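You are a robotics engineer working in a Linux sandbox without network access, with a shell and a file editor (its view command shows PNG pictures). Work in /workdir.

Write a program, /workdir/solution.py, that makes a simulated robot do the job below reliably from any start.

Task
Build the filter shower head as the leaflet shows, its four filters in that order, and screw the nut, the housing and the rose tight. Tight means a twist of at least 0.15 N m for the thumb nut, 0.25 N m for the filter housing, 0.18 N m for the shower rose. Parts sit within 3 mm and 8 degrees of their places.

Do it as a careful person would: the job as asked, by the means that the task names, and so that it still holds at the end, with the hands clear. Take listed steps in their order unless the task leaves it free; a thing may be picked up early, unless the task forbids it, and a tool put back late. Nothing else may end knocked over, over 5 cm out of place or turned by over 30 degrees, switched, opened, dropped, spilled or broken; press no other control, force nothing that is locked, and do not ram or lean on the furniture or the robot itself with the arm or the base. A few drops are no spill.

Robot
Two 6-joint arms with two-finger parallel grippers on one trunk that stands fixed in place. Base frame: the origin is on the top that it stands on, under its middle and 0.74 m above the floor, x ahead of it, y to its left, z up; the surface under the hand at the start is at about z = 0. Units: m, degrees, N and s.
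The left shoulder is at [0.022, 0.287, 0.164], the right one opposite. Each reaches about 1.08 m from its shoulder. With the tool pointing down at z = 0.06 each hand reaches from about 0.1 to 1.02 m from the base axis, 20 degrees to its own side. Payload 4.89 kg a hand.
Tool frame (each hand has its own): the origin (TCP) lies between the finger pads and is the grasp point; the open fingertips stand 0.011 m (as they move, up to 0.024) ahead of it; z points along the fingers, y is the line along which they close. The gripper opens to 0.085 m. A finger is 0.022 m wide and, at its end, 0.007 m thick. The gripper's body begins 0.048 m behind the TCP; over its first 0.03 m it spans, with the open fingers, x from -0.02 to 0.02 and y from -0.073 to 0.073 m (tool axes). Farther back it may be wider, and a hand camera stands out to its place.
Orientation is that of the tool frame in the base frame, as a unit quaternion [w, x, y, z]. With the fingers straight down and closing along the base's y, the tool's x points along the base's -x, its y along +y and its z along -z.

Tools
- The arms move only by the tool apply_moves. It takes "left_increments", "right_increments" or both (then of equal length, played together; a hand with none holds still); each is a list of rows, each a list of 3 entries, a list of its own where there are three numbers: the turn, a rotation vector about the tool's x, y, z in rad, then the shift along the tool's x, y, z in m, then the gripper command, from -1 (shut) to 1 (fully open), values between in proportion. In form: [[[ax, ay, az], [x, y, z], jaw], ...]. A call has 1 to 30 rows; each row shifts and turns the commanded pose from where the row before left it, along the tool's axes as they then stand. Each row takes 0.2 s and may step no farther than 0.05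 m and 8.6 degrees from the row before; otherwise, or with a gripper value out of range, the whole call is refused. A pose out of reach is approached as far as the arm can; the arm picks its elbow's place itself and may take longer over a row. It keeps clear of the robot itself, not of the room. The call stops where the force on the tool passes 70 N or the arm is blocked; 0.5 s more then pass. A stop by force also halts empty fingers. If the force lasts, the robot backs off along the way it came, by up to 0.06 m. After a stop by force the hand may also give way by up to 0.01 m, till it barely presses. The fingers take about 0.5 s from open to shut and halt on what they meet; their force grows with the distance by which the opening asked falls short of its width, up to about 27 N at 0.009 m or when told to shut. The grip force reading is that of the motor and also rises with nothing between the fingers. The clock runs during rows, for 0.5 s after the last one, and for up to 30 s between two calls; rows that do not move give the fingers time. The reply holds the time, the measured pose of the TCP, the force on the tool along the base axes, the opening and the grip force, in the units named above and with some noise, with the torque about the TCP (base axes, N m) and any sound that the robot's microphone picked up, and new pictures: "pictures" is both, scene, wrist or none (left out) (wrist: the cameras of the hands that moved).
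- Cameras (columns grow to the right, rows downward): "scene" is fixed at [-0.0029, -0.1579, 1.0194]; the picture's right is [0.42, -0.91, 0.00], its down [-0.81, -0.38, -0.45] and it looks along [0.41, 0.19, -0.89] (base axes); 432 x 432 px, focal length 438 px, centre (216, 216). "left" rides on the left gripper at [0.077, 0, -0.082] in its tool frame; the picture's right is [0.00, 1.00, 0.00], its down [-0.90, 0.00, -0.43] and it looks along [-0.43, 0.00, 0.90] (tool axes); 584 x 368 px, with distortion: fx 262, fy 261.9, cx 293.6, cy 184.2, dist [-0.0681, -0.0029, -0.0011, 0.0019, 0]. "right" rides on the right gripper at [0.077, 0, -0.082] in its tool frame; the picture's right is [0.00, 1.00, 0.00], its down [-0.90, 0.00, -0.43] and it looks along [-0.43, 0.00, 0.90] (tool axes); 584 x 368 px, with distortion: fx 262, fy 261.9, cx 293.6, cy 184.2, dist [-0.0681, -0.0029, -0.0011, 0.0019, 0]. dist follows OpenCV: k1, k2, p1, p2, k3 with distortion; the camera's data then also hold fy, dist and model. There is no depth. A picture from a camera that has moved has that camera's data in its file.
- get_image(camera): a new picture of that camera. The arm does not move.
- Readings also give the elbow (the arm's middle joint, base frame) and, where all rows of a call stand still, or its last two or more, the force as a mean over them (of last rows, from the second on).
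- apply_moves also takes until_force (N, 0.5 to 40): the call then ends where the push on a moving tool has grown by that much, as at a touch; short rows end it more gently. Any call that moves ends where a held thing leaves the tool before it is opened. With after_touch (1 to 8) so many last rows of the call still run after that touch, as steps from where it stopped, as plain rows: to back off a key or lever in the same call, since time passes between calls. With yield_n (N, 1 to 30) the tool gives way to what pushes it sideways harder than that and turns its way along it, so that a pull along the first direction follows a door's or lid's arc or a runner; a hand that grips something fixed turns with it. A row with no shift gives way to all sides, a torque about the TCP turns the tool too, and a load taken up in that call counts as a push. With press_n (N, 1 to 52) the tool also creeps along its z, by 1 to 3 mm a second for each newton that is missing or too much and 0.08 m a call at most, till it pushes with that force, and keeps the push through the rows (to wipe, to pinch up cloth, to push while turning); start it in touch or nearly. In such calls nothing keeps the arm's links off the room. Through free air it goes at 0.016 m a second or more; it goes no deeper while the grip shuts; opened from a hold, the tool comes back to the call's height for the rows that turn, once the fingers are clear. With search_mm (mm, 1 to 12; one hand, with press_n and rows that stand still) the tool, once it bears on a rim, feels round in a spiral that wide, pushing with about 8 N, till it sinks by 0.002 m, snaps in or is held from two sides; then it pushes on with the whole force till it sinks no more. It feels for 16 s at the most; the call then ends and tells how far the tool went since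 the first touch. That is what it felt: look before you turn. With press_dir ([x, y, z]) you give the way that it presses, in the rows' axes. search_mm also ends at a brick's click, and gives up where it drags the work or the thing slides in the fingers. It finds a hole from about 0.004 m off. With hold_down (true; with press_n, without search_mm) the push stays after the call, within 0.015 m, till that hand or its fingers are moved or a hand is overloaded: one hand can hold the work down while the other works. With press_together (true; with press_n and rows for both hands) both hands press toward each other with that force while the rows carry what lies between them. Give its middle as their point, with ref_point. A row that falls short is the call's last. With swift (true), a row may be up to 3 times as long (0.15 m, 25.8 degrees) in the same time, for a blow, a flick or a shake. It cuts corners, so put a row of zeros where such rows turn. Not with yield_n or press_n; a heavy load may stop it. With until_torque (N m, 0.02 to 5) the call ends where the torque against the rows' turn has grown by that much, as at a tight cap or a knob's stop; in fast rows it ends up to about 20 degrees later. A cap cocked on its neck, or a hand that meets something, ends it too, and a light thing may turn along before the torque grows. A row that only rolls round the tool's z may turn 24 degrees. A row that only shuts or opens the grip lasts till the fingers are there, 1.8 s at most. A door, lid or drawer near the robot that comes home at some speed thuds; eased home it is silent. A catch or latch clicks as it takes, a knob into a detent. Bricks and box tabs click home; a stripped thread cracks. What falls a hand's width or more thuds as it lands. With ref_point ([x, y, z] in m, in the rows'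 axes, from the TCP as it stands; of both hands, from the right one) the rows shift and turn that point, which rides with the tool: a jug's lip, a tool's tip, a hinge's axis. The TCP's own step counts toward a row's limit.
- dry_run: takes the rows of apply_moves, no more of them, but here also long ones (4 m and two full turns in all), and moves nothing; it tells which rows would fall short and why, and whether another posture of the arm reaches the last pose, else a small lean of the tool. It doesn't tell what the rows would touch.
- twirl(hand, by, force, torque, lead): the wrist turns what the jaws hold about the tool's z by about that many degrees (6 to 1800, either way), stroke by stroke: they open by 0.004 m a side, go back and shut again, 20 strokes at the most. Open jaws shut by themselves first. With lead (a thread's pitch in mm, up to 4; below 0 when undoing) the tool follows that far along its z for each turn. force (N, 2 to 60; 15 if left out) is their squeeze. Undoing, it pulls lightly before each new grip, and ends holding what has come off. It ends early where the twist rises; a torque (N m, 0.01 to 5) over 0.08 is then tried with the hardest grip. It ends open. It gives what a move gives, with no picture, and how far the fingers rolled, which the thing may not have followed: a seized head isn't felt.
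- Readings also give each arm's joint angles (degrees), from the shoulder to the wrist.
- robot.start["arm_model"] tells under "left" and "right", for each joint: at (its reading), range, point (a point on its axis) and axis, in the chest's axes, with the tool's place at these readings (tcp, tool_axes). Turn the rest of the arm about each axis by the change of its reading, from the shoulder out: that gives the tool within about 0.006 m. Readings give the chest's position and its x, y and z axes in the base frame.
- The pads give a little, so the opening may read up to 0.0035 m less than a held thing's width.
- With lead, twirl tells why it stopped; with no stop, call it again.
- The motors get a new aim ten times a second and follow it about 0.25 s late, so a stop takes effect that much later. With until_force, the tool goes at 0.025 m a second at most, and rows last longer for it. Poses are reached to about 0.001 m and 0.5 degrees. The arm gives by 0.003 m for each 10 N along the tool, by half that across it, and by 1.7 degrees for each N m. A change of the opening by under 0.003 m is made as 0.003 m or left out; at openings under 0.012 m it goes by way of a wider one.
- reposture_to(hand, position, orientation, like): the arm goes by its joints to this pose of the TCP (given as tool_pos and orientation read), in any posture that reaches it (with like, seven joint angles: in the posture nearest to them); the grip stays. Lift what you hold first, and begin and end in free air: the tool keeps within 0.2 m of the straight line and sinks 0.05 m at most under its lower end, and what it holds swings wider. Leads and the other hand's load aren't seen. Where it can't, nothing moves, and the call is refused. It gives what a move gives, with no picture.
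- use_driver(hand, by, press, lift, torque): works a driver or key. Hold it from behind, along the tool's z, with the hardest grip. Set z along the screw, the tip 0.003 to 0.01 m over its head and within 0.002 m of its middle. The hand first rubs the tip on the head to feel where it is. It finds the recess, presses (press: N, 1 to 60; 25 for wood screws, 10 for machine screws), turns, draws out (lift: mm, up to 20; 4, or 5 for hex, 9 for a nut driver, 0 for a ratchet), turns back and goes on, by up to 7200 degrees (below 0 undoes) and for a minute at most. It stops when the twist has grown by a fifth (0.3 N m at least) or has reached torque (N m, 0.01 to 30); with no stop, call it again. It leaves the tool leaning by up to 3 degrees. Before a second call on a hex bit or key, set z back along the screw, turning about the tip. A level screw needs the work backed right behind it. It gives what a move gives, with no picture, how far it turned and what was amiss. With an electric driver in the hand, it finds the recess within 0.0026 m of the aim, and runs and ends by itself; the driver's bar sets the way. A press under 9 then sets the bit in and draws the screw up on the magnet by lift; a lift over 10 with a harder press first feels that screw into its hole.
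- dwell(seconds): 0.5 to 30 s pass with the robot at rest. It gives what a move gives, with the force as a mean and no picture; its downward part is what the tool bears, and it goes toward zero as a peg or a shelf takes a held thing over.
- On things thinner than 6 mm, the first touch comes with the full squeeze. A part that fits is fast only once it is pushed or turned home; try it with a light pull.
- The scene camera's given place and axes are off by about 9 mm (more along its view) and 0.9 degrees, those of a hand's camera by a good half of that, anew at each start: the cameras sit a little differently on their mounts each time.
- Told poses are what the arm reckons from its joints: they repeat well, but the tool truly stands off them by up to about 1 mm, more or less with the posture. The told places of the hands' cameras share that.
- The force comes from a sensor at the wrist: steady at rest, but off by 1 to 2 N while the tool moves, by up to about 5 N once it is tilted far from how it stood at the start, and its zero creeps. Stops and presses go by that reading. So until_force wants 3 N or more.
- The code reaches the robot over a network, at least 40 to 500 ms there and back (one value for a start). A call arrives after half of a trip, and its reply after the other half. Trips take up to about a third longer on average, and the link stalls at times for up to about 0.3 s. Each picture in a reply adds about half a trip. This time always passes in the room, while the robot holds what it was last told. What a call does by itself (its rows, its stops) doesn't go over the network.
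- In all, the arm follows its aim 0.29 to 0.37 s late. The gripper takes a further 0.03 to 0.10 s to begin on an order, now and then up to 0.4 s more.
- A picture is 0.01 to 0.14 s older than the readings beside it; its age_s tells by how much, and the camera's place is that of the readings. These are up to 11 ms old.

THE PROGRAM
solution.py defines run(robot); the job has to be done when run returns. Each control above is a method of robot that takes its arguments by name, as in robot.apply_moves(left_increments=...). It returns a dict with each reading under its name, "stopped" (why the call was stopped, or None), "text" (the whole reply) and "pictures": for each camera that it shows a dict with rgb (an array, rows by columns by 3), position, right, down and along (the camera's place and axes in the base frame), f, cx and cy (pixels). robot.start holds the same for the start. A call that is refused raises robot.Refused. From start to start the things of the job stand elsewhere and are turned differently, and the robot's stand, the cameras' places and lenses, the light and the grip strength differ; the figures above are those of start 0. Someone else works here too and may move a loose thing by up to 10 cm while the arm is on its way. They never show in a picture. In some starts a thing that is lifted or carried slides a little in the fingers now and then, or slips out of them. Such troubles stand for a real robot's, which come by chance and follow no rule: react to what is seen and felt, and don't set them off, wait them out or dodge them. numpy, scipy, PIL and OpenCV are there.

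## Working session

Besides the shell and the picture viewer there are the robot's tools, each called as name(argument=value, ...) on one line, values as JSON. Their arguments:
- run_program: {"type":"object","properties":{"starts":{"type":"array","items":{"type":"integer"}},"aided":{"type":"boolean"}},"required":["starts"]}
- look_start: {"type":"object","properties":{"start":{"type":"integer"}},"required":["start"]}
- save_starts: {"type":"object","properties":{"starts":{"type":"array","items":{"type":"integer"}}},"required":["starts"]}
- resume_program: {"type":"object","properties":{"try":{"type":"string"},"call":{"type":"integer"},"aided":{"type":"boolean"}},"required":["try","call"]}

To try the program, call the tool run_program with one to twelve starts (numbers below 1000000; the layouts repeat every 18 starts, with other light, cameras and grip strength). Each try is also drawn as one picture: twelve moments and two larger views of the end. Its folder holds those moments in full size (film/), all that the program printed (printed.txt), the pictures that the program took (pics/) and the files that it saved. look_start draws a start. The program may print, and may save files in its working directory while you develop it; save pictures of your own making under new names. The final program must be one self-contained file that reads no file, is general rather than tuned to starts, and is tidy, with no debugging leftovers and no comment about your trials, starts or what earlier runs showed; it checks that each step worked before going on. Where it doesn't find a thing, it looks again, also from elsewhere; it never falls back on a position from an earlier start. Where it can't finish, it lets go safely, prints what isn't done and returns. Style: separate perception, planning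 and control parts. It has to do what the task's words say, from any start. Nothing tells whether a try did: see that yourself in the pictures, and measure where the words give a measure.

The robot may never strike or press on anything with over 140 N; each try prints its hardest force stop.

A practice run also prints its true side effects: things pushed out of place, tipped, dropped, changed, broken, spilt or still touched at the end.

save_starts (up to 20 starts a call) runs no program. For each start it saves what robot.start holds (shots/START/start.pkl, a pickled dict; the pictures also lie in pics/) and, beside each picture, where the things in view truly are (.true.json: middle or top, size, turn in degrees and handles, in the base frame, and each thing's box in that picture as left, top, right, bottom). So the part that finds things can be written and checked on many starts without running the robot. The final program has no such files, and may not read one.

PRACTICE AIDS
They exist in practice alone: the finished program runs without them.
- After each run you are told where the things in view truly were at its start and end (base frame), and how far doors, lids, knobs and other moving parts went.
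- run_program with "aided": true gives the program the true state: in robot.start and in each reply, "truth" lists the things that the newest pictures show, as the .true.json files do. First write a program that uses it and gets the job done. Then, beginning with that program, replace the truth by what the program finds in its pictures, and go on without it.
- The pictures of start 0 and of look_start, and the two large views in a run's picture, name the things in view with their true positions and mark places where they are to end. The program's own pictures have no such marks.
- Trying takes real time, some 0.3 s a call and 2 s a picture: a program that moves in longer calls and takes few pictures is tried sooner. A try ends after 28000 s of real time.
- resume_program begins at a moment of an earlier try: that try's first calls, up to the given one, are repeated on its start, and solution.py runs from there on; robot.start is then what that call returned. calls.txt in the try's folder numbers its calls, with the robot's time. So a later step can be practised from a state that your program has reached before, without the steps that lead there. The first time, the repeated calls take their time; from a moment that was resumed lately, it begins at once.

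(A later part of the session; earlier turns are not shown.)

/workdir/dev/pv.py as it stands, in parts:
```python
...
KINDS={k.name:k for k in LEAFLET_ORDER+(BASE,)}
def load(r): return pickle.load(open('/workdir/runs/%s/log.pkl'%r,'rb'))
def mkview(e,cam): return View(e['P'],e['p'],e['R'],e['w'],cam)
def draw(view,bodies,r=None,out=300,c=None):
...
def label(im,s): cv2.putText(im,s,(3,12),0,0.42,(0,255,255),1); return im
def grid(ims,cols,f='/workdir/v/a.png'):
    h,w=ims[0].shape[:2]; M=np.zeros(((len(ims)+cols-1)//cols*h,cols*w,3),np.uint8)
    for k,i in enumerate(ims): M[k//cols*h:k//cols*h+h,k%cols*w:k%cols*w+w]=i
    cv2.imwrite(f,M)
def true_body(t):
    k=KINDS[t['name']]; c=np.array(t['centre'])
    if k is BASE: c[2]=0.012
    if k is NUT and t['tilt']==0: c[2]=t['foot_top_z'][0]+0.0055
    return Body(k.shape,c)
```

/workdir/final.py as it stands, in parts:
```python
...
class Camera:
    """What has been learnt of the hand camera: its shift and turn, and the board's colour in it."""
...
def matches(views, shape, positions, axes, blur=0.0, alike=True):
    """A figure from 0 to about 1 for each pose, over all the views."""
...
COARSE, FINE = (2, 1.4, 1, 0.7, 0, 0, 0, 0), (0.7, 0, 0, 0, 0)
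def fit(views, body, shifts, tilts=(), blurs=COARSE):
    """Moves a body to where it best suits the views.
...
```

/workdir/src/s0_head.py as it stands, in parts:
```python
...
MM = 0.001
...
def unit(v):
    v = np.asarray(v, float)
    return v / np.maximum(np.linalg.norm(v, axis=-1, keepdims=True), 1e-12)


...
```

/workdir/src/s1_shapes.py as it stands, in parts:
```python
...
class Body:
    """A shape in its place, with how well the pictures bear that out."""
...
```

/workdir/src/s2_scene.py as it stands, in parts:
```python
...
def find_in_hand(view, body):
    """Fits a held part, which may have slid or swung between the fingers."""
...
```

```bash
cd /workdir && for d in 013 014 015 016 017 030; do echo "=== $d"; cut -c1-200 runs/${d}_start5/printed.txt | head -70; done | head -330
```

```text
=== 013
dict_keys(['stopped', 'text', 'time', 'left_tool_pos', 'left_orientation', 'left_force', 'left_moment', 'left_opening', 'left_gripper_force', 'left_joint angles', 'left_elbow', 'right_tool_pos', 'righ
nut r p [ 0.317  -0.3289  0.0391] F [ 0.6 -0.5  0. ] M [0.1  0.12 0.  ] w 0.028 gf 25.5 t 206.2 
   TRUE thumb nut [0.327, -0.06, 0.173] yaw 49.0 tilt 0 [0.168, 0.179]
  EXTRA {'stopped in row 8 (right hand)': "the force on the tool changed by as much as was asked; the commanded pose now lies on the row's line, as far along as the tool got"}
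  STOP stopped in row 8 (right hand): the force on the tool changed by as much as was asked; the commanded pose now l
 r p [ 0.325  -0.0599  0.1894] F [ 0.3 -0.4  0.4] M [0.07 0.06 0.01] w 0.028 gf 26.0 t 220.6 
   TRUE thumb nut [0.325, -0.06, 0.168] yaw 38.0 tilt 1 [0.162, 0.174]
tw r p [ 0.3255 -0.06    0.1869] F [ 0.1 -0.5 -0.1] M [0.07 0.02 0.02] w 0.042 gf 0.0 t 262.0 
fingers rolled: 540.0 | strokes: 5
36.4
   TRUE thumb nut [0.325, -0.06, 0.165] yaw -142.0 tilt 0 [0.159, 0.17]
   TRUE filter base [0.325, -0.06, 0.088] yaw -90.0 tilt 0 [0.012, 0.164]
{'stopped': None, 'time': 262.0, 'fingers rolled': 540.0, 'strokes': 5, 'pictures': {}}
tw r p [ 0.3252 -0.0602  0.1843] F [-0.1 -0.3  0.3] M [ 0.05 -0.02  0.  ] w 0.0417 gf 0.0 t 303.0 
fingers rolled: 540.0 | strokes: 5
36.0
   TRUE thumb nut [0.325, -0.06, 0.162] yaw 43.0 tilt 0 [0.157, 0.168]
   TRUE filter base [0.325, -0.06, 0.088] yaw -90.0 tilt 0 [0.012, 0.164]
tw r p [ 0.3252 -0.0599  0.1823] F [ 0.6 -0.2  0. ] M [ 0.01  0.09 -0.01] w 0.0417 gf 0.1 t 345.4 
fingers rolled: 540.0 | strokes: 5
35.6
   TRUE thumb nut [0.325, -0.06, 0.16] yaw -136.0 tilt 0 [0.155, 0.166]
   TRUE filter base [0.325, -0.06, 0.088] yaw -90.0 tilt 0 [0.012, 0.164]
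tw r p [ 0.3245 -0.0603  0.1798] F [ 0.2 -0.5 -0.6] M [ 0.09  0.03 -0.02] w 0.0417 gf 0.0 t 387.9 
fingers rolled: 540.0 | strokes: 5
35.7
   TRUE thumb nut [0.325, -0.06, 0.158] yaw 45.0 tilt 0 [0.152, 0.163]
   TRUE filter base [0.325, -0.06, 0.088] yaw -90.0 tilt 0 [0.012, 0.164]
tw r p [ 0.3248 -0.06    0.1794] F [-0.3 -0.2 -0.3] M [ 0.04 -0.04  0.  ] w 0.0417 gf 0.1 t 404.0 
fingers rolled: 76.0 | strokes: 3 | stopped: the twist at the wrist rose to the torque asked for
155.4
   TRUE thumb nut [0.325, -0.06, 0.157] yaw -75.0 tilt 0 [0.152, 0.163]
   TRUE filter base [0.325, -0.06, 0.088] yaw -90.0 tilt 0 [0.012, 0.164]
=== 014
tool yaw 143.0
[4.7, -8.2, 0.0, 126.1, 118.0, 90.0, -138.0]
 r p [ 0.4338 -0.2542  0.0452] F [-0.2 -0.3  1.5] M [ 0.02 -0.03  0.01] w 0.0543 gf 32.7 t 11.1 
   TRUE filter housing [0.433, -0.253, 0.039] yaw 45.0 tilt 90 [0.012, 0.067]
   TRUE filter housing [0.432, -0.253, 0.189] yaw 37.0 tilt 90 [0.161, 0.217]
[6.8, -23.2, 0.0, 123.9, 100.8, 90.0, 96.9]
[-24.2, -12.0, 0.0, 137.8, 35.8, 23.9, 0.0]
 r p [ 0.3257 -0.1497  0.2501] F [ 1.9 -1.7 -0.2] M [-0.15 -0.03  0.28] w 0.0543 gf 32.9 t 25.6 
[-4.7, -6.9, 0.0, 135.8, 39.2, 4.5, 0.3]
   TRUE filter housing [0.325, -0.059, 0.238] yaw -91.0 tilt 1 [0.18, 0.296]
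[10.1, -21.2, 0.0, 137.3, 134.2, 29.6, 110.6]
SHORT [-0.0008 -0.0009  0.006 ] : 0.0543
right_gripper_force: 32.7
right_joint angles: [-4.7, -7.0, 0.0, 135.9, 39.3, 4.5, 0.5]
right_elbow: [0.0092, -0.4089, 0.5861]
left joints allow a turn about the tool's z of: [310.0, -60.0]
chest position: [-0.0002, -0.0, 0.164]
chest axes: [[1.0, 0.0, 0.0], [0.0, 1.0, 0.0], [0.0, 0.0, 1.0]]
[1.4, 12.3, 0.0, 154.5, 195.1, 2.7, 118.3]
  EXTRA {'stopped in row 23 (right hand)': "the force on the tool changed by as much as was asked; the commanded pose now lies on the row's line, as far along as the tool got"}
  STOP stopped in row 23 (right hand): the force on the tool changed by as much as was asked; the commanded pose now 
 r p [ 0.3252 -0.0656  0.1365] F [ 0.1 -6.7 -3.9] M [-0.33 -0.07  0.23] w 0.054 gf 32.9 t 42.8 
   TRUE filter housing [0.325, -0.06, 0.136] yaw -91.0 tilt 0 [0.078, 0.193]
   TRUE filter housing [0.325, -0.06, 0.135] yaw -91.0 tilt 0 [0.078, 0.193]
=== 015
  EXTRA {'the left forearm leant on something, up to 133 N': '', 'hardest press of base, trunk or arm so far': '106 N', 'stops so far': 1, 'stopped in row 4 (left hand)': 'the arm was blocked (forearm
  STOP stopped in row 4 (left hand): the arm was blocked (forearm on something outside); the commanded pose is now th
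  EXTRA {'hardest press of base, trunk or arm so far': '106 N', 'stops so far': 1}
  EXTRA {'hardest press of base, trunk or arm so far': '106 N', 'stops so far': 1}
  EXTRA {'hardest press of base, trunk or arm so far': '106 N', 'stops so far': 1}
36.2 hardest press of base, trunk or arm so far: 106 N | stops so far: 1
  EXTRA {'hardest press of base, trunk or arm so far': '106 N', 'stops so far': 1}
-83.9 .588]
right joints allow a turn about the tool's z of: [250.0, -90.0]

  EXTRA {'hardest press of base, trunk or arm so far': '106 N', 'stops so far': 1}
grip r p [ 0.3252 -0.0598  0.1759] F [ 0.4 -0.2  0.5] M [0.05 0.02 0.  ] w 0.0535 gf 25.8 t 71.5 
  EXTRA {'hardest press of base, trunk or arm so far': '106 N', 'stops so far': 1}
rolled r p [ 0.3253 -0.06    0.1745] F [-1.2  3.7  0. ] M [-0.12 -0.15  0.06] w 0.0535 gf 25.5 t 76.1 
175.7
   TRUE filter housing [0.326, -0.06, 0.134] yaw 9.0 tilt 0 [0.077, 0.192]
   TRUE filter base [0.325, -0.06, 0.088] yaw -90.0 tilt 0 [0.012, 0.164]
  EXTRA {'hardest press of base, trunk or arm so far': '106 N', 'stops so far': 1}
  EXTRA {'hardest press of base, trunk or arm so far': '106 N', 'stops so far': 1}
  EXTRA {'hardest press of base, trunk or arm so far': '106 N', 'stops so far': 1}
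grip r p [ 0.3258 -0.0601  0.1746] F [ 1.9  2.6 -0.1] M [ 0.06  0.07 -0.01] w 0.054 gf 25.8 t 83.0 
  EXTRA {'hardest press of base, trunk or arm so far': '106 N', 'stops so far': 1}
rolled r p [ 0.3257 -0.0596  0.173 ] F [1.6 3.5 0. ] M [-0.01 -0.21  0.04] w 0.054 gf 25.6 t 87.3 
175.8
   TRUE filter housing [0.325, -0.06, 0.132] yaw 69.0 tilt 0 [0.075, 0.19]
   TRUE filter base [0.325, -0.06, 0.088] yaw -90.0 tilt 0 [0.012, 0.164]
  EXTRA {'hardest press of base, trunk or arm so far': '106 N', 'stops so far': 1}
  EXTRA {'hardest press of base, trunk or arm so far': '106 N', 'stops so far': 1}
  EXTRA {'hardest press of base, trunk or arm so far': '106 N', 'stops so far': 1}
grip r p [ 0.3258 -0.0603  0.1726] F [2.1 3.5 0. ] M [-0.03  0.09  0.  ] w 0.0543 gf 31.9 t 95.3 
  EXTRA {'hardest press of base, trunk or arm so far': '106 N', 'stops so far': 1}
rolled r p [ 0.3256 -0.0603  0.1713] F [2.7 3.4 0.2] M [0.05 0.06 0.04] w 0.0543 gf 31.7 t 100.5 
175.4
   TRUE filter housing [0.325, -0.061, 0.131] yaw 129.0 tilt 0 [0.073, 0.188]
   TRUE filter base [0.325, -0.06, 0.088] yaw -90.0 tilt 0 [0.012, 0.164]
  EXTRA {'hardest press of base, trunk or arm so far': '106 N', 'stops so far': 1}
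  EXTRA {'hardest press of base, trunk or arm so far': '106 N', 'stops so far': 1}
  EXTRA {'hardest press of base, trunk or arm so far': '106 N', 'stops so far': 1}
grip r p [ 0.3255 -0.0604  0.1718] F [ 0.2 -0.1  0.1] M [ 0.02  0.05 -0.02] w 0.0535 gf 25.1 t 108.3 
  EXTRA {'hardest press of base, trunk or arm so far': '106 N', 'stops so far': 1, 'stopped in row 10 (right hand)': 'the torque grew by the amount asked; the commanded pose is now the measured one'}
  STOP stopped in row 10 (right hand): the torque grew by the amount asked; the commanded pose is now the measured on
rolled r p [ 0.3254 -0.0604  0.1708] F [ 0.7 -0.5 -0.2] M [ 0.09  0.1  -0.17] w 0.0535 gf 24.7 t 112.0 
77.7
   TRUE filter housing [0.325, -0.06, 0.13] yaw -74.0 tilt 0 [0.072, 0.187]
   TRUE filter base [0.325, -0.06, 0.088] yaw -90.0 tilt 0 [0.012, 0.164]
  EXTRA {'hardest press of base, trunk or arm so far': '106 N', 'stops so far': 1}
  EXTRA {'hardest press of base, trunk or arm so far': '106 N', 'stops so far': 1}
  EXTRA {'hardest press of base, trunk or arm so far': '106 N', 'stops so far': 1}
hard r p [ 0.3254 -0.0605  0.1708] F [ 0.4 -0.4  0.1] M [0.03 0.07 0.02] w 0.0543 gf 32.5 t 117.6 
  EXTRA {'hardest press of base, trunk or arm so far': '106 N', 'stops so far': 1}
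19.7 [0.   0.07 0.2 ] [ 0.6 -0.4  0.3] hardest press of base, trunk or arm so far: 106 N | stops so far: 1
   TRUE filter housing [0.325, -0.06, 0.13] yaw -76.0 tilt 0 [0.072, 0.187]
   TRUE filter base [0.325, -0.06, 0.088] yaw -90.0 tilt 0 [0.012, 0.164]
  EXTRA {'hardest press of base, trunk or arm so far': '106 N', 'stops so far': 1}
22.7 [0.02 0.09 0.24] [ 0.8 -0.5  0. ] hardest press of base, trunk or arm so far: 106 N | stops so far: 1
  EXTRA {'hardest press of base, trunk or arm so far': '106 N', 'stops so far': 1}
25.6 [0.06 0.01 0.27] [ 0.4 -0.7 -0.1] hardest press of base, trunk or arm so far: 106 N | stops so far: 1
  EXTRA {'hardest press of base, trunk or arm so far': '106 N', 'stops so far': 1}
28.7 [0.03 0.02 0.34] [ 0.5 -0.5  0.2] hardest press of base, trunk or arm so far: 106 N | stops so far: 1
   TRUE filter housing [0.325, -0.06, 0.13] yaw -85.0 tilt 0 [0.072, 0.187]
   TRUE filter base [0.325, -0.06, 0.088] yaw -91.0 tilt 0 [0.012, 0.164]
  EXTRA {'hardest press of base, trunk or arm so far': '106 N', 'stops so far': 1}
31.3 [0.08 0.07 0.33] [ 0.8 -0.9  0.5] hardest press of base, trunk or arm so far: 106 N | stops so far: 1
  EXTRA {'hardest press of base, trunk or arm so far': '106 N', 'stops so far': 1}
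34.3 [0.08 0.05 0.32] [ 0.6 -0.9  0.3] hardest press of base, trunk or arm so far: 106 N | stops so far: 1
  EXTRA {'hardest press of base, trunk or arm so far': '106 N', 'stops so far': 1}
36.8 [0.04 0.07 0.73] [ 0.2 -0.9  0.4] hardest press of base, trunk or arm so far: 106 N | stops so far: 1
   TRUE filter housing [0.325, -0.06, 0.129] yaw -92.0 tilt 0 [0.072, 0.187]
   TRUE filter base [0.325, -0.06, 0.088] yaw -91.0 tilt 0 [0.012, 0.164]
  EXTRA {'hardest press of base, trunk or arm so far': '106 N', 'stops so far': 1}
=== 016
washer r p [ 0.2951 -0.275   0.0387] F [ 0.4 -0.6  0. ] M [0.08 0.08 0.01] w 0.0319 gf 3.1 t 155.6 
 r p [ 0.2951 -0.2749  0.0488] F [ 0.2 -0.4 -0.3] M [ 0.07  0.03 -0.02] w 0.0319 gf 2.2 t 158.8 
   TRUE washer [0.295, -0.275, 0.033] yaw -90.0 tilt 0 [0.031, 0.035]
   TRUE washer [0.326, -0.061, 0.192] yaw -90.0 tilt 0 [0.19, 0.194]
  STOP stopped in row 14 (right hand): the force on the tool changed by as much as was asked; the commanded pose now 
 r p [ 0.326  -0.061   0.1963] F [ 0.2 -0.7  0.6] M [0.08 0.05 0.01] w 0.0319 gf 2.3 t 177.4 
   TRUE washer [0.326, -0.061, 0.181] yaw -90.0 tilt 0 [0.179, 0.183]
   TRUE washer [0.326, -0.061, 0.175] yaw -90.0 tilt 0 [0.173, 0.177]
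rose r p [ 0.4346 -0.3366  0.0575] F [-0.1 -0.4  0.4] M [0.05 0.02 0.02] w 0.0571 gf 31.4 t 191.3 
  STOP stopped in row 5 (right hand): the held thing left the tool; the commanded pose is now the measured one
   TRUE shower rose [0.432, -0.248, 0.033] yaw -165.0 tilt 180 [0.012, 0.054]
 r p [ 0.3263 -0.0606  0.2138] F [ 0.2 -0.8  0.2] M [0.11 0.02 0.01] w 0.0504 gf 0.0 t 203.5 
   TRUE shower rose [0.432, -0.248, 0.033] yaw -165.0 tilt 180 [0.012, 0.054]
rolled r p [ 0.3262 -0.0605  0.2127] F [ 0.2 -0.7  0. ] M [0.08 0.03 0.03] w 0.0504 gf 0.0 t 206.5 
165.0
   TRUE shower rose [0.432, -0.248, 0.033] yaw -165.0 tilt 180 [0.012, 0.054]
rolled r p [ 0.3262 -0.0602  0.2113] F [ 0.4 -0.5  0. ] M [0.09 0.05 0.02] w 0.0504 gf 0.1 t 217.5 
165.0
   TRUE shower rose [0.432, -0.248, 0.033] yaw -165.0 tilt 180 [0.012, 0.054]
rolled r p [ 0.3262 -0.061   0.21  ] F [-0.1 -0.6  0.2] M [ 0.09 -0.01  0.01] w 0.0507 gf 0.1 t 229.2 
165.0
   TRUE shower rose [0.432, -0.248, 0.033] yaw -165.0 tilt 180 [0.012, 0.054]
rolled r p [ 0.3264 -0.0609  0.2087] F [ 0.1 -0.2  0.4] M [0.04 0.03 0.  ] w 0.0507 gf 0.1 t 240.1 
165.2
   TRUE shower rose [0.432, -0.248, 0.033] yaw -165.0 tilt 180 [0.012, 0.054]
rolled r p [ 0.3263 -0.061   0.2077] F [-0.1 -0.5 -0.1] M [ 0.06 -0.01  0.  ] w 0.0496 gf 0.0 t 251.0 
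164.9
   TRUE shower rose [0.432, -0.248, 0.033] yaw -165.0 tilt 180 [0.012, 0.054]
rolled r p [ 0.3259 -0.0608  0.2055] F [ 0.3 -0.9 -0.3] M [0.14 0.05 0.  ] w 0.0496 gf 0.0 t 262.7 
165.1
   TRUE shower rose [0.432, -0.248, 0.033] yaw -165.0 tilt 180 [0.012, 0.054]
rolled r p [ 0.326  -0.0611  0.2047] F [-0.1 -0.4 -0.3] M [ 0.03 -0.01  0.  ] w 0.0496 gf 0.0 t 273.5 
165.4
   TRUE shower rose [0.432, -0.248, 0.033] yaw -165.0 tilt 180 [0.012, 0.054]
rolled r p [ 0.3259 -0.0611  0.2032] F [-0.1  0.   0.1] M [ 0.01 -0.01  0.  ] w 0.0496 gf 0.0 t 285.2 
164.9
   TRUE shower rose [0.432, -0.248, 0.033] yaw -165.0 tilt 180 [0.012, 0.054]
hard r p [ 0.326  -0.0601  0.2026] F [ 0.8 -1.7  0.1] M [ 0.01 -0.04  0.  ] w 0.0199 gf 32.5 t 294.8 
-172.7 0.21 
-170.2 0.33 
-167.3 0.39 
-164.2 0.48 
-161.1 0.33 
-158.0 0.31 
-155.1 0.38 
-151.8 0.24 
-148.5 0.25 
-145.9 0.31 
-142.8 0.36 
-139.8 0.41 
-136.8 0.31 
-134.0 0.28 
-130.9 0.4 
-127.8 0.21 
-125.1 0.32 
-121.6 0.32 
-119.0 0.4 
-116.1 0.44 
   TRUE washer [0.324, -0.06, 0.175] yaw -93.0 tilt 0 [0.173, 0.177]
   TRUE filter housing [0.324, -0.059, 0.129] yaw -104.0 tilt 0 [0.072, 0.187]
   TRUE shower rose [0.432, -0.248, 0.033] yaw -165.0 tilt 180 [0.012, 0.054]
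   TRUE filter base [0.324, -0.059, 0.088] yaw -103.0 tilt 0 [0.012, 0.164]
=== 017
   TRUE shower rose [0.435, -0.336, 0.033] yaw 171.0 tilt 0 [0.012, 0.054]
rose r p [ 0.4342 -0.3357  0.0584] F [-0.8 -0.5  3.1] M [ 0.17 -0.03  0.01] w 0.0571 gf 32.7 t 9.0 
   TRUE shower rose [0.435, -0.336, 0.033] yaw 171.0 tilt 0 [0.012, 0.054]
 r p [ 0.4342 -0.3361  0.0769] F [-0.1 -0.1 -1.5] M [ 0.01  0.   -0.03] w 0.0571 gf 32.8 t 11.7 
   TRUE shower rose [0.435, -0.336, 0.052] yaw 171.0 tilt 0 [0.031, 0.073]
 r p [ 0.3749 -0.3355  0.0775] F [ 0.2 -0.7 -1.1] M [ 0.11  0.04 -0.01] w 0.0571 gf 33.1 t 14.0 
   TRUE shower rose [0.376, -0.336, 0.052] yaw 171.0 tilt 0 [0.031, 0.073]
 r p [ 0.4346 -0.3353  0.077 ] F [-0.4 -0.6 -0.6] M [ 0.07 -0.07  0.  ] w 0.0571 gf 32.7 t 16.0 
   TRUE shower rose [0.435, -0.336, 0.052] yaw 171.0 tilt 0 [0.031, 0.073]
   TRUE shower rose [0.435, -0.336, 0.225] yaw 171.0 tilt 0 [0.204, 0.246]
   TRUE shower rose [0.399, -0.199, 0.225] yaw -100.0 tilt 0 [0.204, 0.246]
 r p [ 0.3991 -0.1993  0.2503] F [-0.2 -0.5 -0.9] M [ 0.07 -0.03  0.  ] w 0.0571 gf 33.0 t 23.1 
[ 0.4    -0.1141  0.2841]
   TRUE shower rose [0.435, -0.336, 0.033] yaw 170.0 tilt 0 [0.012, 0.054]
rose r p [ 0.4344 -0.3356  0.0655] F [-0.3 -0.5  1.7] M [0.12 0.05 0.02] w 0.0571 gf 32.8 t 48.8 
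   TRUE shower rose [0.435, -0.336, 0.033] yaw 170.0 tilt 0 [0.012, 0.054]
 r p [ 0.4339 -0.3358  0.0846] F [ 0.1 -0.3 -1.2] M [ 0.03  0.04 -0.02] w 0.0571 gf 32.9 t 51.3 
   TRUE shower rose [0.434, -0.336, 0.052] yaw 170.0 tilt 0 [0.032, 0.073]
  STOP stopped in row 2 (right hand): the held thing left the tool; the commanded pose is now the measured one
 r p [ 0.3743 -0.336   0.0849] F [ 0.3 -0.4 -0.5] M [0.06 0.06 0.  ] w 0.0353 gf 0.1 t 54.0 
   TRUE shower rose [0.379, -0.335, 0.033] yaw 168.0 tilt 0 [0.012, 0.054]
 r p [ 0.435  -0.3356  0.0853] F [-0.5 -0.5  0.3] M [ 0.06 -0.08  0.01] w 0.0353 gf 0.0 t 55.8 
   TRUE shower rose [0.379, -0.335, 0.033] yaw 168.0 tilt 0 [0.012, 0.054]
   TRUE shower rose [0.379, -0.335, 0.033] yaw 168.0 tilt 0 [0.012, 0.054]
rose r p [ 0.3791 -0.3346  0.0435] F [ 0.3 -0.7  1.1] M [0.07 0.04 0.01] w 0.0563 gf 32.9 t 66.8 
   TRUE shower rose [0.379, -0.335, 0.033] yaw 168.0 tilt 0 [0.012, 0.054]
 r p [ 0.3788 -0.3346  0.0636] F [-0.3 -0.3 -0.7] M [ 0.03 -0.03 -0.02] w 0.0563 gf 33.1 t 69.2 
   TRUE shower rose [0.378, -0.335, 0.053] yaw 168.0 tilt 0 [0.032, 0.074]
 r p [ 0.3185 -0.3352  0.0631] F [ 0.4 -0.2 -0.9] M [0.04 0.07 0.  ] w 0.0563 gf 32.6 t 71.6 
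   TRUE shower rose [0.318, -0.335, 0.052] yaw 168.0 tilt 0 [0.031, 0.073]
 r p [ 0.379  -0.3345  0.063 ] F [ 0.3 -0.3 -1. ] M [0.02 0.04 0.  ] w 0.0563 gf 32.9 t 73.5 
   TRUE shower rose [0.378, -0.335, 0.052] yaw 169.0 tilt 0 [0.031, 0.073]
=== 030
[ 0.3252 -0.0606  0.25  ] 0.11459048951633122 -0.34377330199809947 [ 36.2  -7.5   0.  111.3 104.1  90.1  36.2] 0.0428 [0.3322 0.1491 0.2358]
{'name': 'shower rose', 'centre': [0.435, -0.336, 0.033], 'size': [0.058, 0.058, 0.042], 'yaw': 171.0, 'tilt': 0, 'foot_top_z': [0.012, 0.054]} [ 0.326 -0.061  0.   ]
False
(1,0,-12 z237 y170 t0 w56.8 g32.8 F0,-1,-1)
(-1,0,-12 z237 y-40 t0 w56.8 g32.8 F0,-0,-1)
True (0,0,-13 z203 y-40 t0 w56.8 g32.9 F-0,-0,-0)
0 300 False (0,-1,-12 z202 y31 t0 w56.8 g33.2 F-0,-0,3) [-0.07 -0.13 -0.02] 0.2142 None
1 600 False (0,-1,-11 z200 y101 t0 w57.1 g32.7 F-2,3,5) [-0.13 -0.17  0.03] 0.2113 None
2 900 False (0,0,-10 z199 y172 t0 w57.7 g32.7 F-2,2,5) [-0.06 -0.17  0.03] 0.2087 None
3 1120 True (0,0,-8 z198 y-32 t0 w56.8 g32.6 F0,-0,-0) [0.08 0.03 0.01] 0.2056 None
(0,0,-58 z198 y-32 t0 w66.4 g0.0 F0,-0,-1) {'name': 'washer', 'centre': [0.326, -0.061, 0.175], 'size': [0.032, 0.032, 0.004], 'yaw': -73.0, 'tilt': 0, 'foot_top_z': [0.173, 0.177]} {'name': 'filter b
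```

```bash
cd /workdir && cat dev/pv.py; cat runs/031*/printed.txt | cut -c1-200 | uniq -c; grep -n twirl runs/013_start5/solution.py
```

```text
# dev harness for perception
import pickle,glob,time,sys
for f in sorted(glob.glob('/workdir/src/s[012]_*.py'),key=lambda f:['head','shapes','view','match','scene'].index(f.split('_')[-1][:-3])): exec(compile(open(f).read(),f,'exec'))
np.set_printoptions(precision=2,suppress=True,linewidth=170)
RUNS=[r.split('/')[-1] for r in sorted(glob.glob('/workdir/runs/02[01]*'))]
KINDS={k.name:k for k in LEAFLET_ORDER+(BASE,)}
def load(r): return pickle.load(open('/workdir/runs/%s/log.pkl'%r,'rb'))
def mkview(e,cam): return View(e['P'],e['p'],e['R'],e['w'],cam)
def draw(view,bodies,r=None,out=300,c=None):
    c=bodies[0].position if c is None else c; r=r or bodies[0].shape.size*1.3
    u=view.project(c); s=r*view.focal/np.linalg.norm(c-view.position)*1.1; k=out/(2*s)
    M=np.array([[k,0,out/2-k*u[0]],[0,k,out/2-k*u[1]]]); im=view.rgb*(0.6+0.4*view.clear[...,None])
    im=cv2.warpAffine(((im[:,:,::-1]/255)**0.8*255).astype(np.uint8),M,(out,out),flags=cv2.INTER_CUBIC)
    for b in bodies:
        e=view.position-b.position; d=np.linalg.norm(e); f=unit(e-b.axis*(e@b.axis)+1e-9); F=np.array([f,np.cross(b.axis,f),b.axis])
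        E,_,Pp=b.shape.sight(round(np.degrees(np.arccos(e@b.axis/d))),round(d,2))
        for p in view.project(E@F+b.position)@M[:,:2].T+M[:,2]: cv2.circle(im,(int(p[0]*16),int(p[1]*16)),14,(0,0,255),-1,cv2.LINE_AA,4)
    return im
def label(im,s): cv2.putText(im,s,(3,12),0,0.42,(0,255,255),1); return im
def grid(ims,cols,f='/workdir/v/a.png'):
    h,w=ims[0].shape[:2]; M=np.zeros(((len(ims)+cols-1)//cols*h,cols*w,3),np.uint8)
    for k,i in enumerate(ims): M[k//cols*h:k//cols*h+h,k%cols*w:k%cols*w+w]=i
    cv2.imwrite(f,M)
def true_body(t):
    k=KINDS[t['name']]; c=np.array(t['centre'])
    if k is BASE: c[2]=0.012
    if k is NUT and t['tilt']==0: c[2]=t['foot_top_z'][0]+0.0055
    return Body(k.shape,c)
      1 strainer: it does not go onto the base
      1 filter housing: the base is not where it was
     14 filter housing: it was not found
      1 Stopped: the filter housing could not be built in
      1 Not built in: filter housing, washer, shower rose
      1 calls 1105 pics 208 t2642 cpu811
108:        r=robot.twirl(hand='right',by=540,lead=1.5,torque=0.2); sh['last']=r; A.sync(); A.say('tw'); print(tail(r)); print(A.q[-1])
```

```bash
cd /workdir && cat > dev/t11.py <<'E'
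exec(open('/workdir/dev/pv.py').read())
L=load('031_start126'); cam=Camera(); mkview(L[1],cam); cam.mount=L[-1]['mount']
ims=[]
for i in (12,21,24,25,31,32):
    e=L[i]; v=mkview(e,cam); n=e['hold'][0]; t=true_body(e['truth'][n])
    b=Body(t.shape,e['p']+e['R']@e['hold'][1],e['R']@e['hold'][2])
    f=find_in_hand(v,b)
    m=matches([v],t.shape,t.position[None],t.axis[None])[0]
    ims+=[label(draw(v,[t],out=330),'L%d true %.2f'%(i,m)),label(draw(v,[f],out=330,c=t.position),'fit %.2f'%f.match)]
grid(ims,4)
E
python3 dev/t11.py
```

```text
(no output)
```

View /workdir/v/a.png

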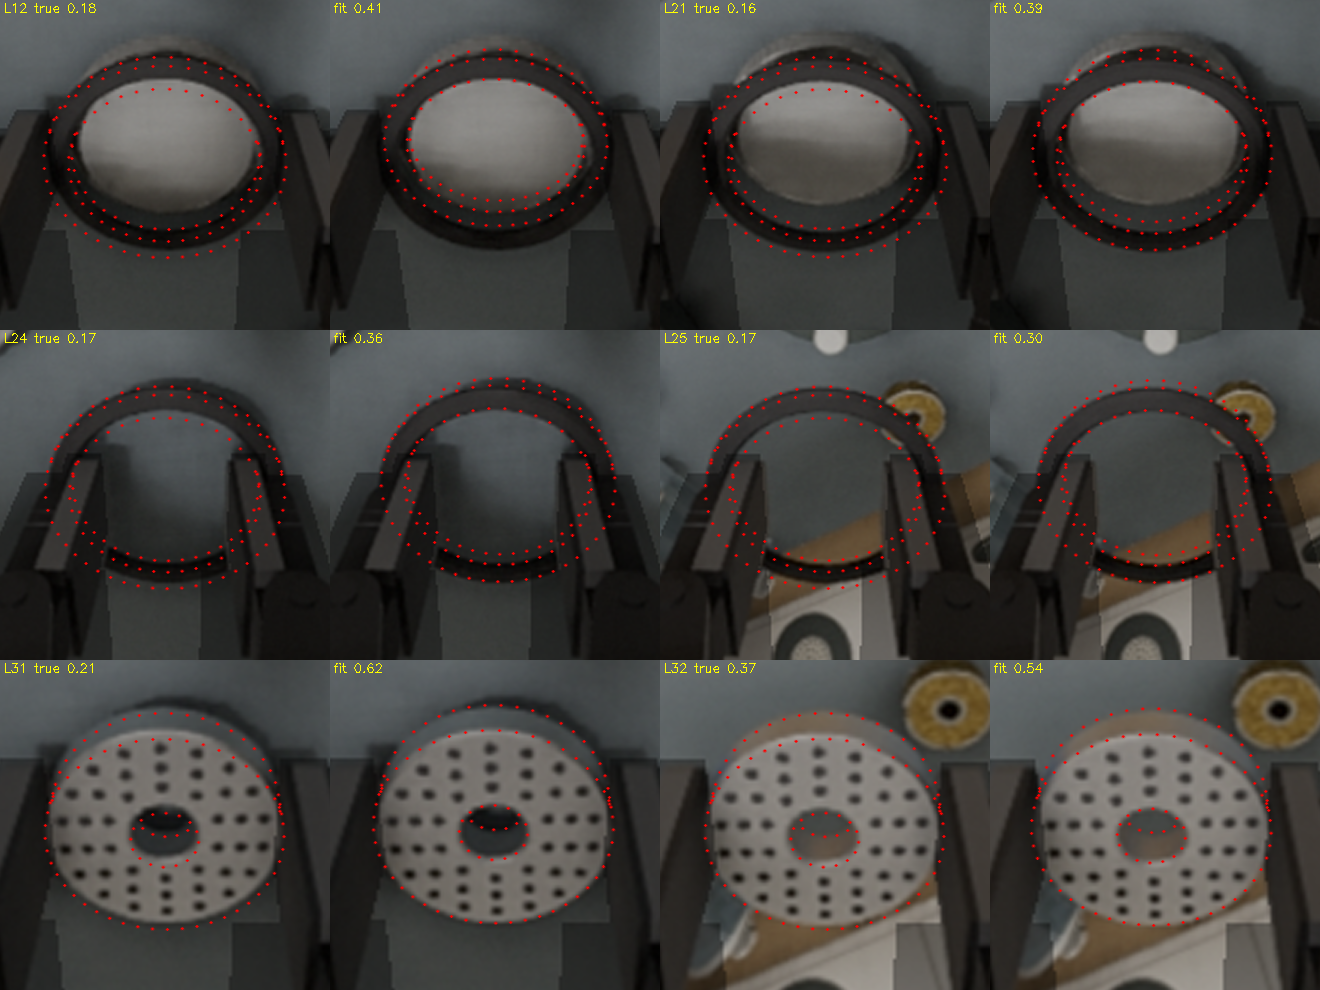

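```bash
cd /workdir && cat > dev/t11.py <<'E'
exec(open('/workdir/dev/pv.py').read())
L=load('031_start126'); cam=Camera(); mkview(L[1],cam); cam.mount=L[-1]['mount']
ims=[]
for i,e in enumerate(L[:82]):
    if not e['hold']: continue
    v=mkview(e,cam); n=e['hold'][0]
    if n not in e['truth']: continue
    t=true_body(e['truth'][n])
    if e['truth'][n]['tilt']>1: continue
    f=fit([v],t,v.tool_axes.T*3*MM); f=fit([v],f,v.tool_axes.T*1*MM,(),FINE)
    d=f.position-t.position; ray=unit(t.position-v.position)
    print(i,n,(d@v.tool_axes)*1000,'along %.1f'%(d@ray*1000),'m%.2f'%f.match, 'dist %.0f'%(np.linalg.norm(t.position-v.position)*1000))
print(L[30]['truth']['strainer'],L[30]['truth'].get('sealing ring'))
for n in KINDS:
    for e in L:
        if n in e['truth']: print(n,e['truth'][n]['size']); break
E
python3 dev/t11.py
```

```text
12 sealing ring [-0.65  0.8   4.41] along 3.8 m0.35 dist 135
17 sealing ring [-0.09  0.81  1.77] along 1.4 m0.47 dist 140
21 sealing ring [ 0.96 -0.76  1.69] along 0.7 m0.38 dist 132
24 sealing ring [0.77 0.49 1.83] along 1.0 m0.34 dist 140
25 sealing ring [ 0.74 -0.2   1.63] along 0.9 m0.29 dist 140
31 strainer [ 0.55 -0.15  1.35] along 0.7 m0.66 dist 138
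32 strainer [-0.24 -0.68  1.45] along 1.3 m0.58 dist 138
33 strainer [ 0.42 -0.27  1.31] along 0.8 m0.55 dist 138
40 strainer [-0.71  0.01  2.05] along 2.0 m0.56 dist 138
41 strainer [-0.14 -0.22  1.78] along 1.5 m0.54 dist 138
46 fleece filter [0.63 0.58 0.14] along -0.3 m0.44 dist 135
47 fleece filter [ 0.41 -0.3   1.18] along 0.7 m0.49 dist 135
51 zinc filter [0.43 1.11 0.5 ] along 0.1 m0.48 dist 134
52 zinc filter [ 0.41 -0.4   0.59] along 0.2 m0.53 dist 134
56 carbon filter [ 1.38 -0.48  0.2 ] along -0.7 m0.58 dist 134
57 carbon filter [ 0.9  -0.54  0.68] along -0.0 m0.55 dist 134
58 carbon filter [ 0.99 -0.14  0.07] along -0.6 m0.55 dist 134
63 ceramic filter [0.84 0.17 0.65] along -0.0 m0.67 dist 135
64 ceramic filter [-0.5  -0.02  0.95] along 1.1 m0.58 dist 135
65 ceramic filter [ 0.6  -0.36  0.97] along 0.4 m0.57 dist 135
69 thumb nut [0.52 0.56 0.37] along -0.1 m0.52 dist 139
70 thumb nut [ 0.01 -0.24  0.92] along 0.7 m0.52 dist 139
{'name': 'strainer', 'centre': [0.402, 0.029, 0.016], 'size': [0.04, 0.04, 0.008], 'yaw': -11.0, 'tilt': 0, 'foot_top_z': [0.012, 0.02]} {'name': 'sealing ring', 'centre': [0.325, -0.06, 0.07], 'size': [0.057, 0.057, 0.004], 'yaw': -106.0, 'tilt': 0, 'foot_top_z': [0.068, 0.072]}
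sealing ring [0.057, 0.057, 0.004]
strainer [0.04, 0.04, 0.008]
fleece filter [0.04, 0.04, 0.016]
zinc filter [0.04, 0.04, 0.016]
carbon filter [0.04, 0.04, 0.016]
ceramic filter [0.04, 0.04, 0.016]
thumb nut [0.028, 0.028, 0.011]
filter housing [0.054, 0.054, 0.115]
washer [0.032, 0.032, 0.004]
shower rose [0.058, 0.058, 0.042]
filter base [0.116, 0.116, 0.152]
```

```bash
cd /workdir && for d in runs/02[2-9]*; do echo "=== $d"; cut -c1-330 $d/printed.txt | head -14; done | head -190
```

```text
=== runs/022_start109
seal 0 peg 0.051 it left the fingers
seal 1 peg 0.047 it left the fingers
seal 2 peg 0.053 it left the fingers
seal 3 peg 0.049 it left the fingers
wash 0 peg 0.028 lift [0, 0, -14] t1 w31.6 g15.9 | carry [0, 0, -14] t1 w31.6 g15.9
wash 1 flat 0.0312 lift [0, 0, -22] t0 w31.3 g1.6 | carry [0, 0, -22] t0 w31.3 g1.1
wash 2 flat 0.028 lift [0, 0, -23] t0 w28.5 g1.2 | carry [-1, 0, -23] t0 w28.5 g1.5
wash 3 flat 0.026 lift [0, 0, -53] t0 w26.0 g0.0 | carry [0, 0, -103] t0 w26.0 g0.0
=== runs/022_start111
seal 0 peg 0.051 it left the fingers
seal 1 peg 0.047 it left the fingers
seal 2 peg 0.053 lift [-25, 61, -50] t0 w52.4 g0.0 | carry [-25, 61, -100] t0 w52.4 g0.1
seal 3 flat 0.049 lift [0, 0, -48] t0 w50.3 g0.1 | carry [0, -1, -100] t0 w50.3 g0.1 | over [-54, 200, -201] t0 w50.3 g0.1 | low [-56, 200, -105] t0 w50.3 g0.1 | ([0.012, 0.016], 0)
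wash 0 peg 0.028 lift [0, 0, -14] t1 w31.6 g10.8 | carry [0, 0, -14] t1 w31.6 g10.9
wash 1 flat 0.0312 lift [0, 0, -22] t0 w31.6 g1.0 | carry [0, 0, -22] t0 w31.6 g1.2
wash 2 flat 0.028 lift [0, 0, -52] t0 w29.2 g0.0 | carry [0, 1, -103] t0 w28.9 g0.1
wash 3 flat 0.026 lift [0, 1, -53] t0 w25.8 g0.1 | carry [0, 0, -103] t0 w25.8 g0.0
=== runs/022_start121
seal 0 peg 0.051 it left the fingers
seal 1 peg 0.047 it left the fingers
seal 2 peg 0.053 the arm did not reach its aim
seal 3 flat 0.049 lift [-1, -1, -45] t159 w48.7 g0.0 | carry [-1, -2, -95] t159 w48.7 g0.1 | over [-68, 142, -196] t159 w48.7 g0.2 | low [-68, 143, -101] t159 w48.7 g0.0 | ([0.007, 0.031], 159)
wash 0 peg 0.028 the arm did not reach its aim
wash 1 peg 0.0312 the arm did not reach its aim
wash 2 peg 0.028 the arm did not reach its aim
wash 3 peg 0.026 the arm did not reach its aim
=== runs/023_start111
open [0, 0, -10] y-90 t0 w68.0 g0.0 [0.4, -0.3, 1.0] t19
pinch [0, 0, -9] y-90 t2 w56.8 g1.5 [0.2, -0.2, 1.0] t21
up [0, 0, -10] y-90 t2 w56.8 g1.3 [0.0, -0.3, 0.4] t24
up [0, 0, -13] y-90 t1 w56.8 g1.6 [0.2, -0.6, -0.2] t26
up [1, -6, -18] y-94 t14 w56.1 g0.0 [0.4, 0.3, 0.0] t29
side [-2, -52, -19] y-96 t17 w56.4 g0.0 [0.6, -0.7, 0.1] t34
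  ! the arm was stopped: stopped in row 5 (right hand): the force on the tool passed its limit at 70 N (the readings are from after the stop); the commanded pose is now the measured one
wait [-1, -52, -15] y-97 t17 w56.1 g0.0 [0.4, -0.1, 0.7] t40
wait [-1, -52, -15] y-97 t17 w56.1 g0.0 [0.3, 0.0, 0.7] t45
wait [-1, -52, -15] y-97 t17 w56.1 g0.0 [0.7, -0.1, 1.0] t50
rel [-1, -53, -15] y-98 t17 w68.0 g0.0 [0.0, 1.6, 0.3] t52
Traceback (most recent call last):
=== runs/024_start111
k 1 /workdir/runs/024_start111
peg 0 54.5
Traceback (most recent call last):
  File "solution.py", line 281, in run
    test('peg %s %s'%(yaw,cmd),g,0.066,cmd*MM,0.066)
    ~~~~^^^^^^^^^^^^^^^^^^^^^^^^^^^^^^^^^^^^^^^^^^^^
  File "solution.py", line 271, in test
    if A.feel([0,0,-0.015],4): o.append('touch'); A.move(A.aim.raised(0.03)); return
       ~~~~~~^^^^^^^^^^^^^^^^
  File "solution.py", line 214, in feel
=== runs/024_start129
k 0 /workdir/runs/024_start129
peg 0 55.5
Traceback (most recent call last):
  File "solution.py", line 281, in run
    test('peg %s %s'%(yaw,cmd),g,0.066,cmd*MM,0.066)
    ~~~~^^^^^^^^^^^^^^^^^^^^^^^^^^^^^^^^^^^^^^^^^^^^
  File "solution.py", line 271, in test
    if A.feel([0,0,-0.015],4): o.append('touch'); A.move(A.aim.raised(0.03)); return
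       ~~~~~~^^^^^^^^^^^^^^^^
  File "solution.py", line 214, in feel
=== runs/024_start147
k 6 /workdir/runs/024_start147
peg 7.5 55
Traceback (most recent call last):
  File "solution.py", line 281, in run
    test('peg %s %s'%(yaw,cmd),g,0.066,cmd*MM,0.066)
    ~~~~^^^^^^^^^^^^^^^^^^^^^^^^^^^^^^^^^^^^^^^^^^^^
  File "solution.py", line 271, in test
    if A.feel([0,0,-0.015],4): o.append('touch'); A.move(A.aim.raised(0.03)); return
       ~~~~~~^^^^^^^^^^^^^^^^
  File "solution.py", line 214, in feel
=== runs/024_start165
k 5 /workdir/runs/024_start165
peg 15 54.5
Traceback (most recent call last):
  File "solution.py", line 281, in run
    test('peg %s %s'%(yaw,cmd),g,0.066,cmd*MM,0.066)
    ~~~~^^^^^^^^^^^^^^^^^^^^^^^^^^^^^^^^^^^^^^^^^^^^
  File "solution.py", line 271, in test
    if A.feel([0,0,-0.015],4): o.append('touch'); A.move(A.aim.raised(0.03)); return
       ~~~~~~^^^^^^^^^^^^^^^^
  File "solution.py", line 214, in feel
=== runs/024_start183
k 2 /workdir/runs/024_start183
peg 11.25 55.5
Traceback (most recent call last):
  File "solution.py", line 281, in run
    test('peg %s %s'%(yaw,cmd),g,0.066,cmd*MM,0.066)
    ~~~~^^^^^^^^^^^^^^^^^^^^^^^^^^^^^^^^^^^^^^^^^^^^
  File "solution.py", line 271, in test
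    if A.feel([0,0,-0.015],4): o.append('touch'); A.move(A.aim.raised(0.03)); return
       ~~~~~~^^^^^^^^^^^^^^^^
  File "solution.py", line 214, in feel
=== runs/024_start201
k 3 /workdir/runs/024_start201
peg 11.25 54.5
Traceback (most recent call last):
  File "solution.py", line 281, in run
    test('peg %s %s'%(yaw,cmd),g,0.066,cmd*MM,0.066)
    ~~~~^^^^^^^^^^^^^^^^^^^^^^^^^^^^^^^^^^^^^^^^^^^^
  File "solution.py", line 271, in test
    if A.feel([0,0,-0.015],4): o.append('touch'); A.move(A.aim.raised(0.03)); return
       ~~~~~~^^^^^^^^^^^^^^^^
  File "solution.py", line 214, in feel
=== runs/024_start219
k 7 /workdir/runs/024_start219
peg 11.25 52
Traceback (most recent call last):
  File "solution.py", line 281, in run
    test('peg %s %s'%(yaw,cmd),g,0.066,cmd*MM,0.066)
    ~~~~^^^^^^^^^^^^^^^^^^^^^^^^^^^^^^^^^^^^^^^^^^^^
  File "solution.py", line 271, in test
    if A.feel([0,0,-0.015],4): o.append('touch'); A.move(A.aim.raised(0.03)); return
       ~~~~~~^^^^^^^^^^^^^^^^
  File "solution.py", line 214, in feel
=== runs/024_start237
k 4 /workdir/runs/024_start237
peg 15 55.5
Traceback (most recent call last):
  File "solution.py", line 281, in run
    test('peg %s %s'%(yaw,cmd),g,0.066,cmd*MM,0.066)
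    ~~~~^^^^^^^^^^^^^^^^^^^^^^^^^^^^^^^^^^^^^^^^^^^^
  File "solution.py", line 271, in test
    if A.feel([0,0,-0.015],4): o.append('touch'); A.move(A.aim.raised(0.03)); return
       ~~~~~~^^^^^^^^^^^^^^^^
  File "solution.py", line 214, in feel
=== runs/025_start111
0 56 (-1,0,-9 y-90 t1 w56.8 g1.4) (-1,0,-14 y-90 t0 w56.4 g0.3) (-1,0,-14 y-90 t0 w56.4 g0.5)
0 55.5 (1,0,-9 y-90 t1 w56.8 g3.9) (1,0,-50 y-90 t0 w55.1 g0.0) (1,0,-50 y-90 t0 w55.1 g0.1)
0 55 (0,0,-11 y-90 t1 w56.8 g3.3) it left the fingers
0 54.5 (0,0,-9 y-90 t4 w56.8 g4.5) it left the fingers
0 54 (0,0,-11 y89 t180 w56.8 g5.8) it left the fingers
0 53.3 (-1,1,-10 y88 t177 w56.8 g8.9) it left the fingers
0 52.5 (0,0,-11 y88 t180 w56.8 g12.1) it left the fingers
0 51 (1,0,-11 y88 t180 w56.8 g15.8) it left the fingers
0 48 (0,0,-10 y86 t178 w56.8 g25.9) it left the fingers
=== runs/025_start129
11.25 56 (0,0,-11 y-90 t0 w56.0 g0.0) (0,0,-50 y-90 t0 w56.0 g0.0) (0,0,-50 y-90 t0 w56.0 g0.0)
off {'name': 'sealing ring', 'centre': [0.296, 0.075, 0.023], 'size': [0.057, 0.057, 0.004], 'yaw': -90.0, 'tilt': 12, 'foot_top_z': [0.015, 0.032]}
=== runs/025_start147
15 56 (0,-1,-11 y-90 t1 w56.5 g0.6) (-1,0,-10 y-90 t1 w56.5 g0.4) (-1,0,-10 y-90 t1 w56.5 g0.4)
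15 55.5 (0,-1,-10 y-89 t2 w56.5 g2.4) (0,0,-13 y-89 t3 w55.4 g0.5) (0,0,-13 y-89 t3 w55.4 g0.4)
15 55 (0,-1,-10 y-88 t3 w56.2 g3.1) (0,0,-52 y-88 t0 w54.7 g0.1) (0,0,-52 y-88 t0 w54.7 g0.1)
off {'name': 'sealing ring', 'centre': [0.296, 0.074, 0.023], 'size': [0.057, 0.057, 0.004], 'yaw': -79.0, 'tilt': 12, 'foot_top_z': [0.015, 0.031]}
=== runs/025_start165
7.5 56 (0,1,-11 y-90 t0 w56.3 g0.4) (0,0,-11 y-90 t0 w56.3 g0.5) (0,0,-11 y-90 t0 w56.3 g0.0)
7.5 55.5 (0,0,-12 y-90 t0 w56.3 g1.8) (0,0,-16 y-91 t2 w55.7 g0.9) (0,0,-16 y-91 t2 w55.7 g0.5)
7.5 55 (0,0,-12 y-92 t0 w56.0 g2.0) (0,0,-15 y-93 t1 w55.2 g0.9) (0,0,-15 y-93 t1 w55.2 g1.1)
7.5 54.5 (0,0,-12 y-94 t1 w55.7 g1.8) (0,0,-50 y-91 t0 w54.9 g0.0) (0,0,-50 y-91 t0 w54.9 g0.0)
7.5 54 (1,0,-11 y-91 t0 w56.0 g4.2) it left the fingers
7.5 53.3 (-1,0,-11 y-90 t0 w56.3 g5.4) it left the fingers
7.5 52.5 (0,0,-11 y-91 t1 w56.3 g6.8) it left the fingers
7.5 51 (0,0,-11 y-91 t1 w56.0 g10.1) it left the fingers
7.5 48 (0,0,-10 y-94 t1 w55.7 g17.1) it left the fingers
```

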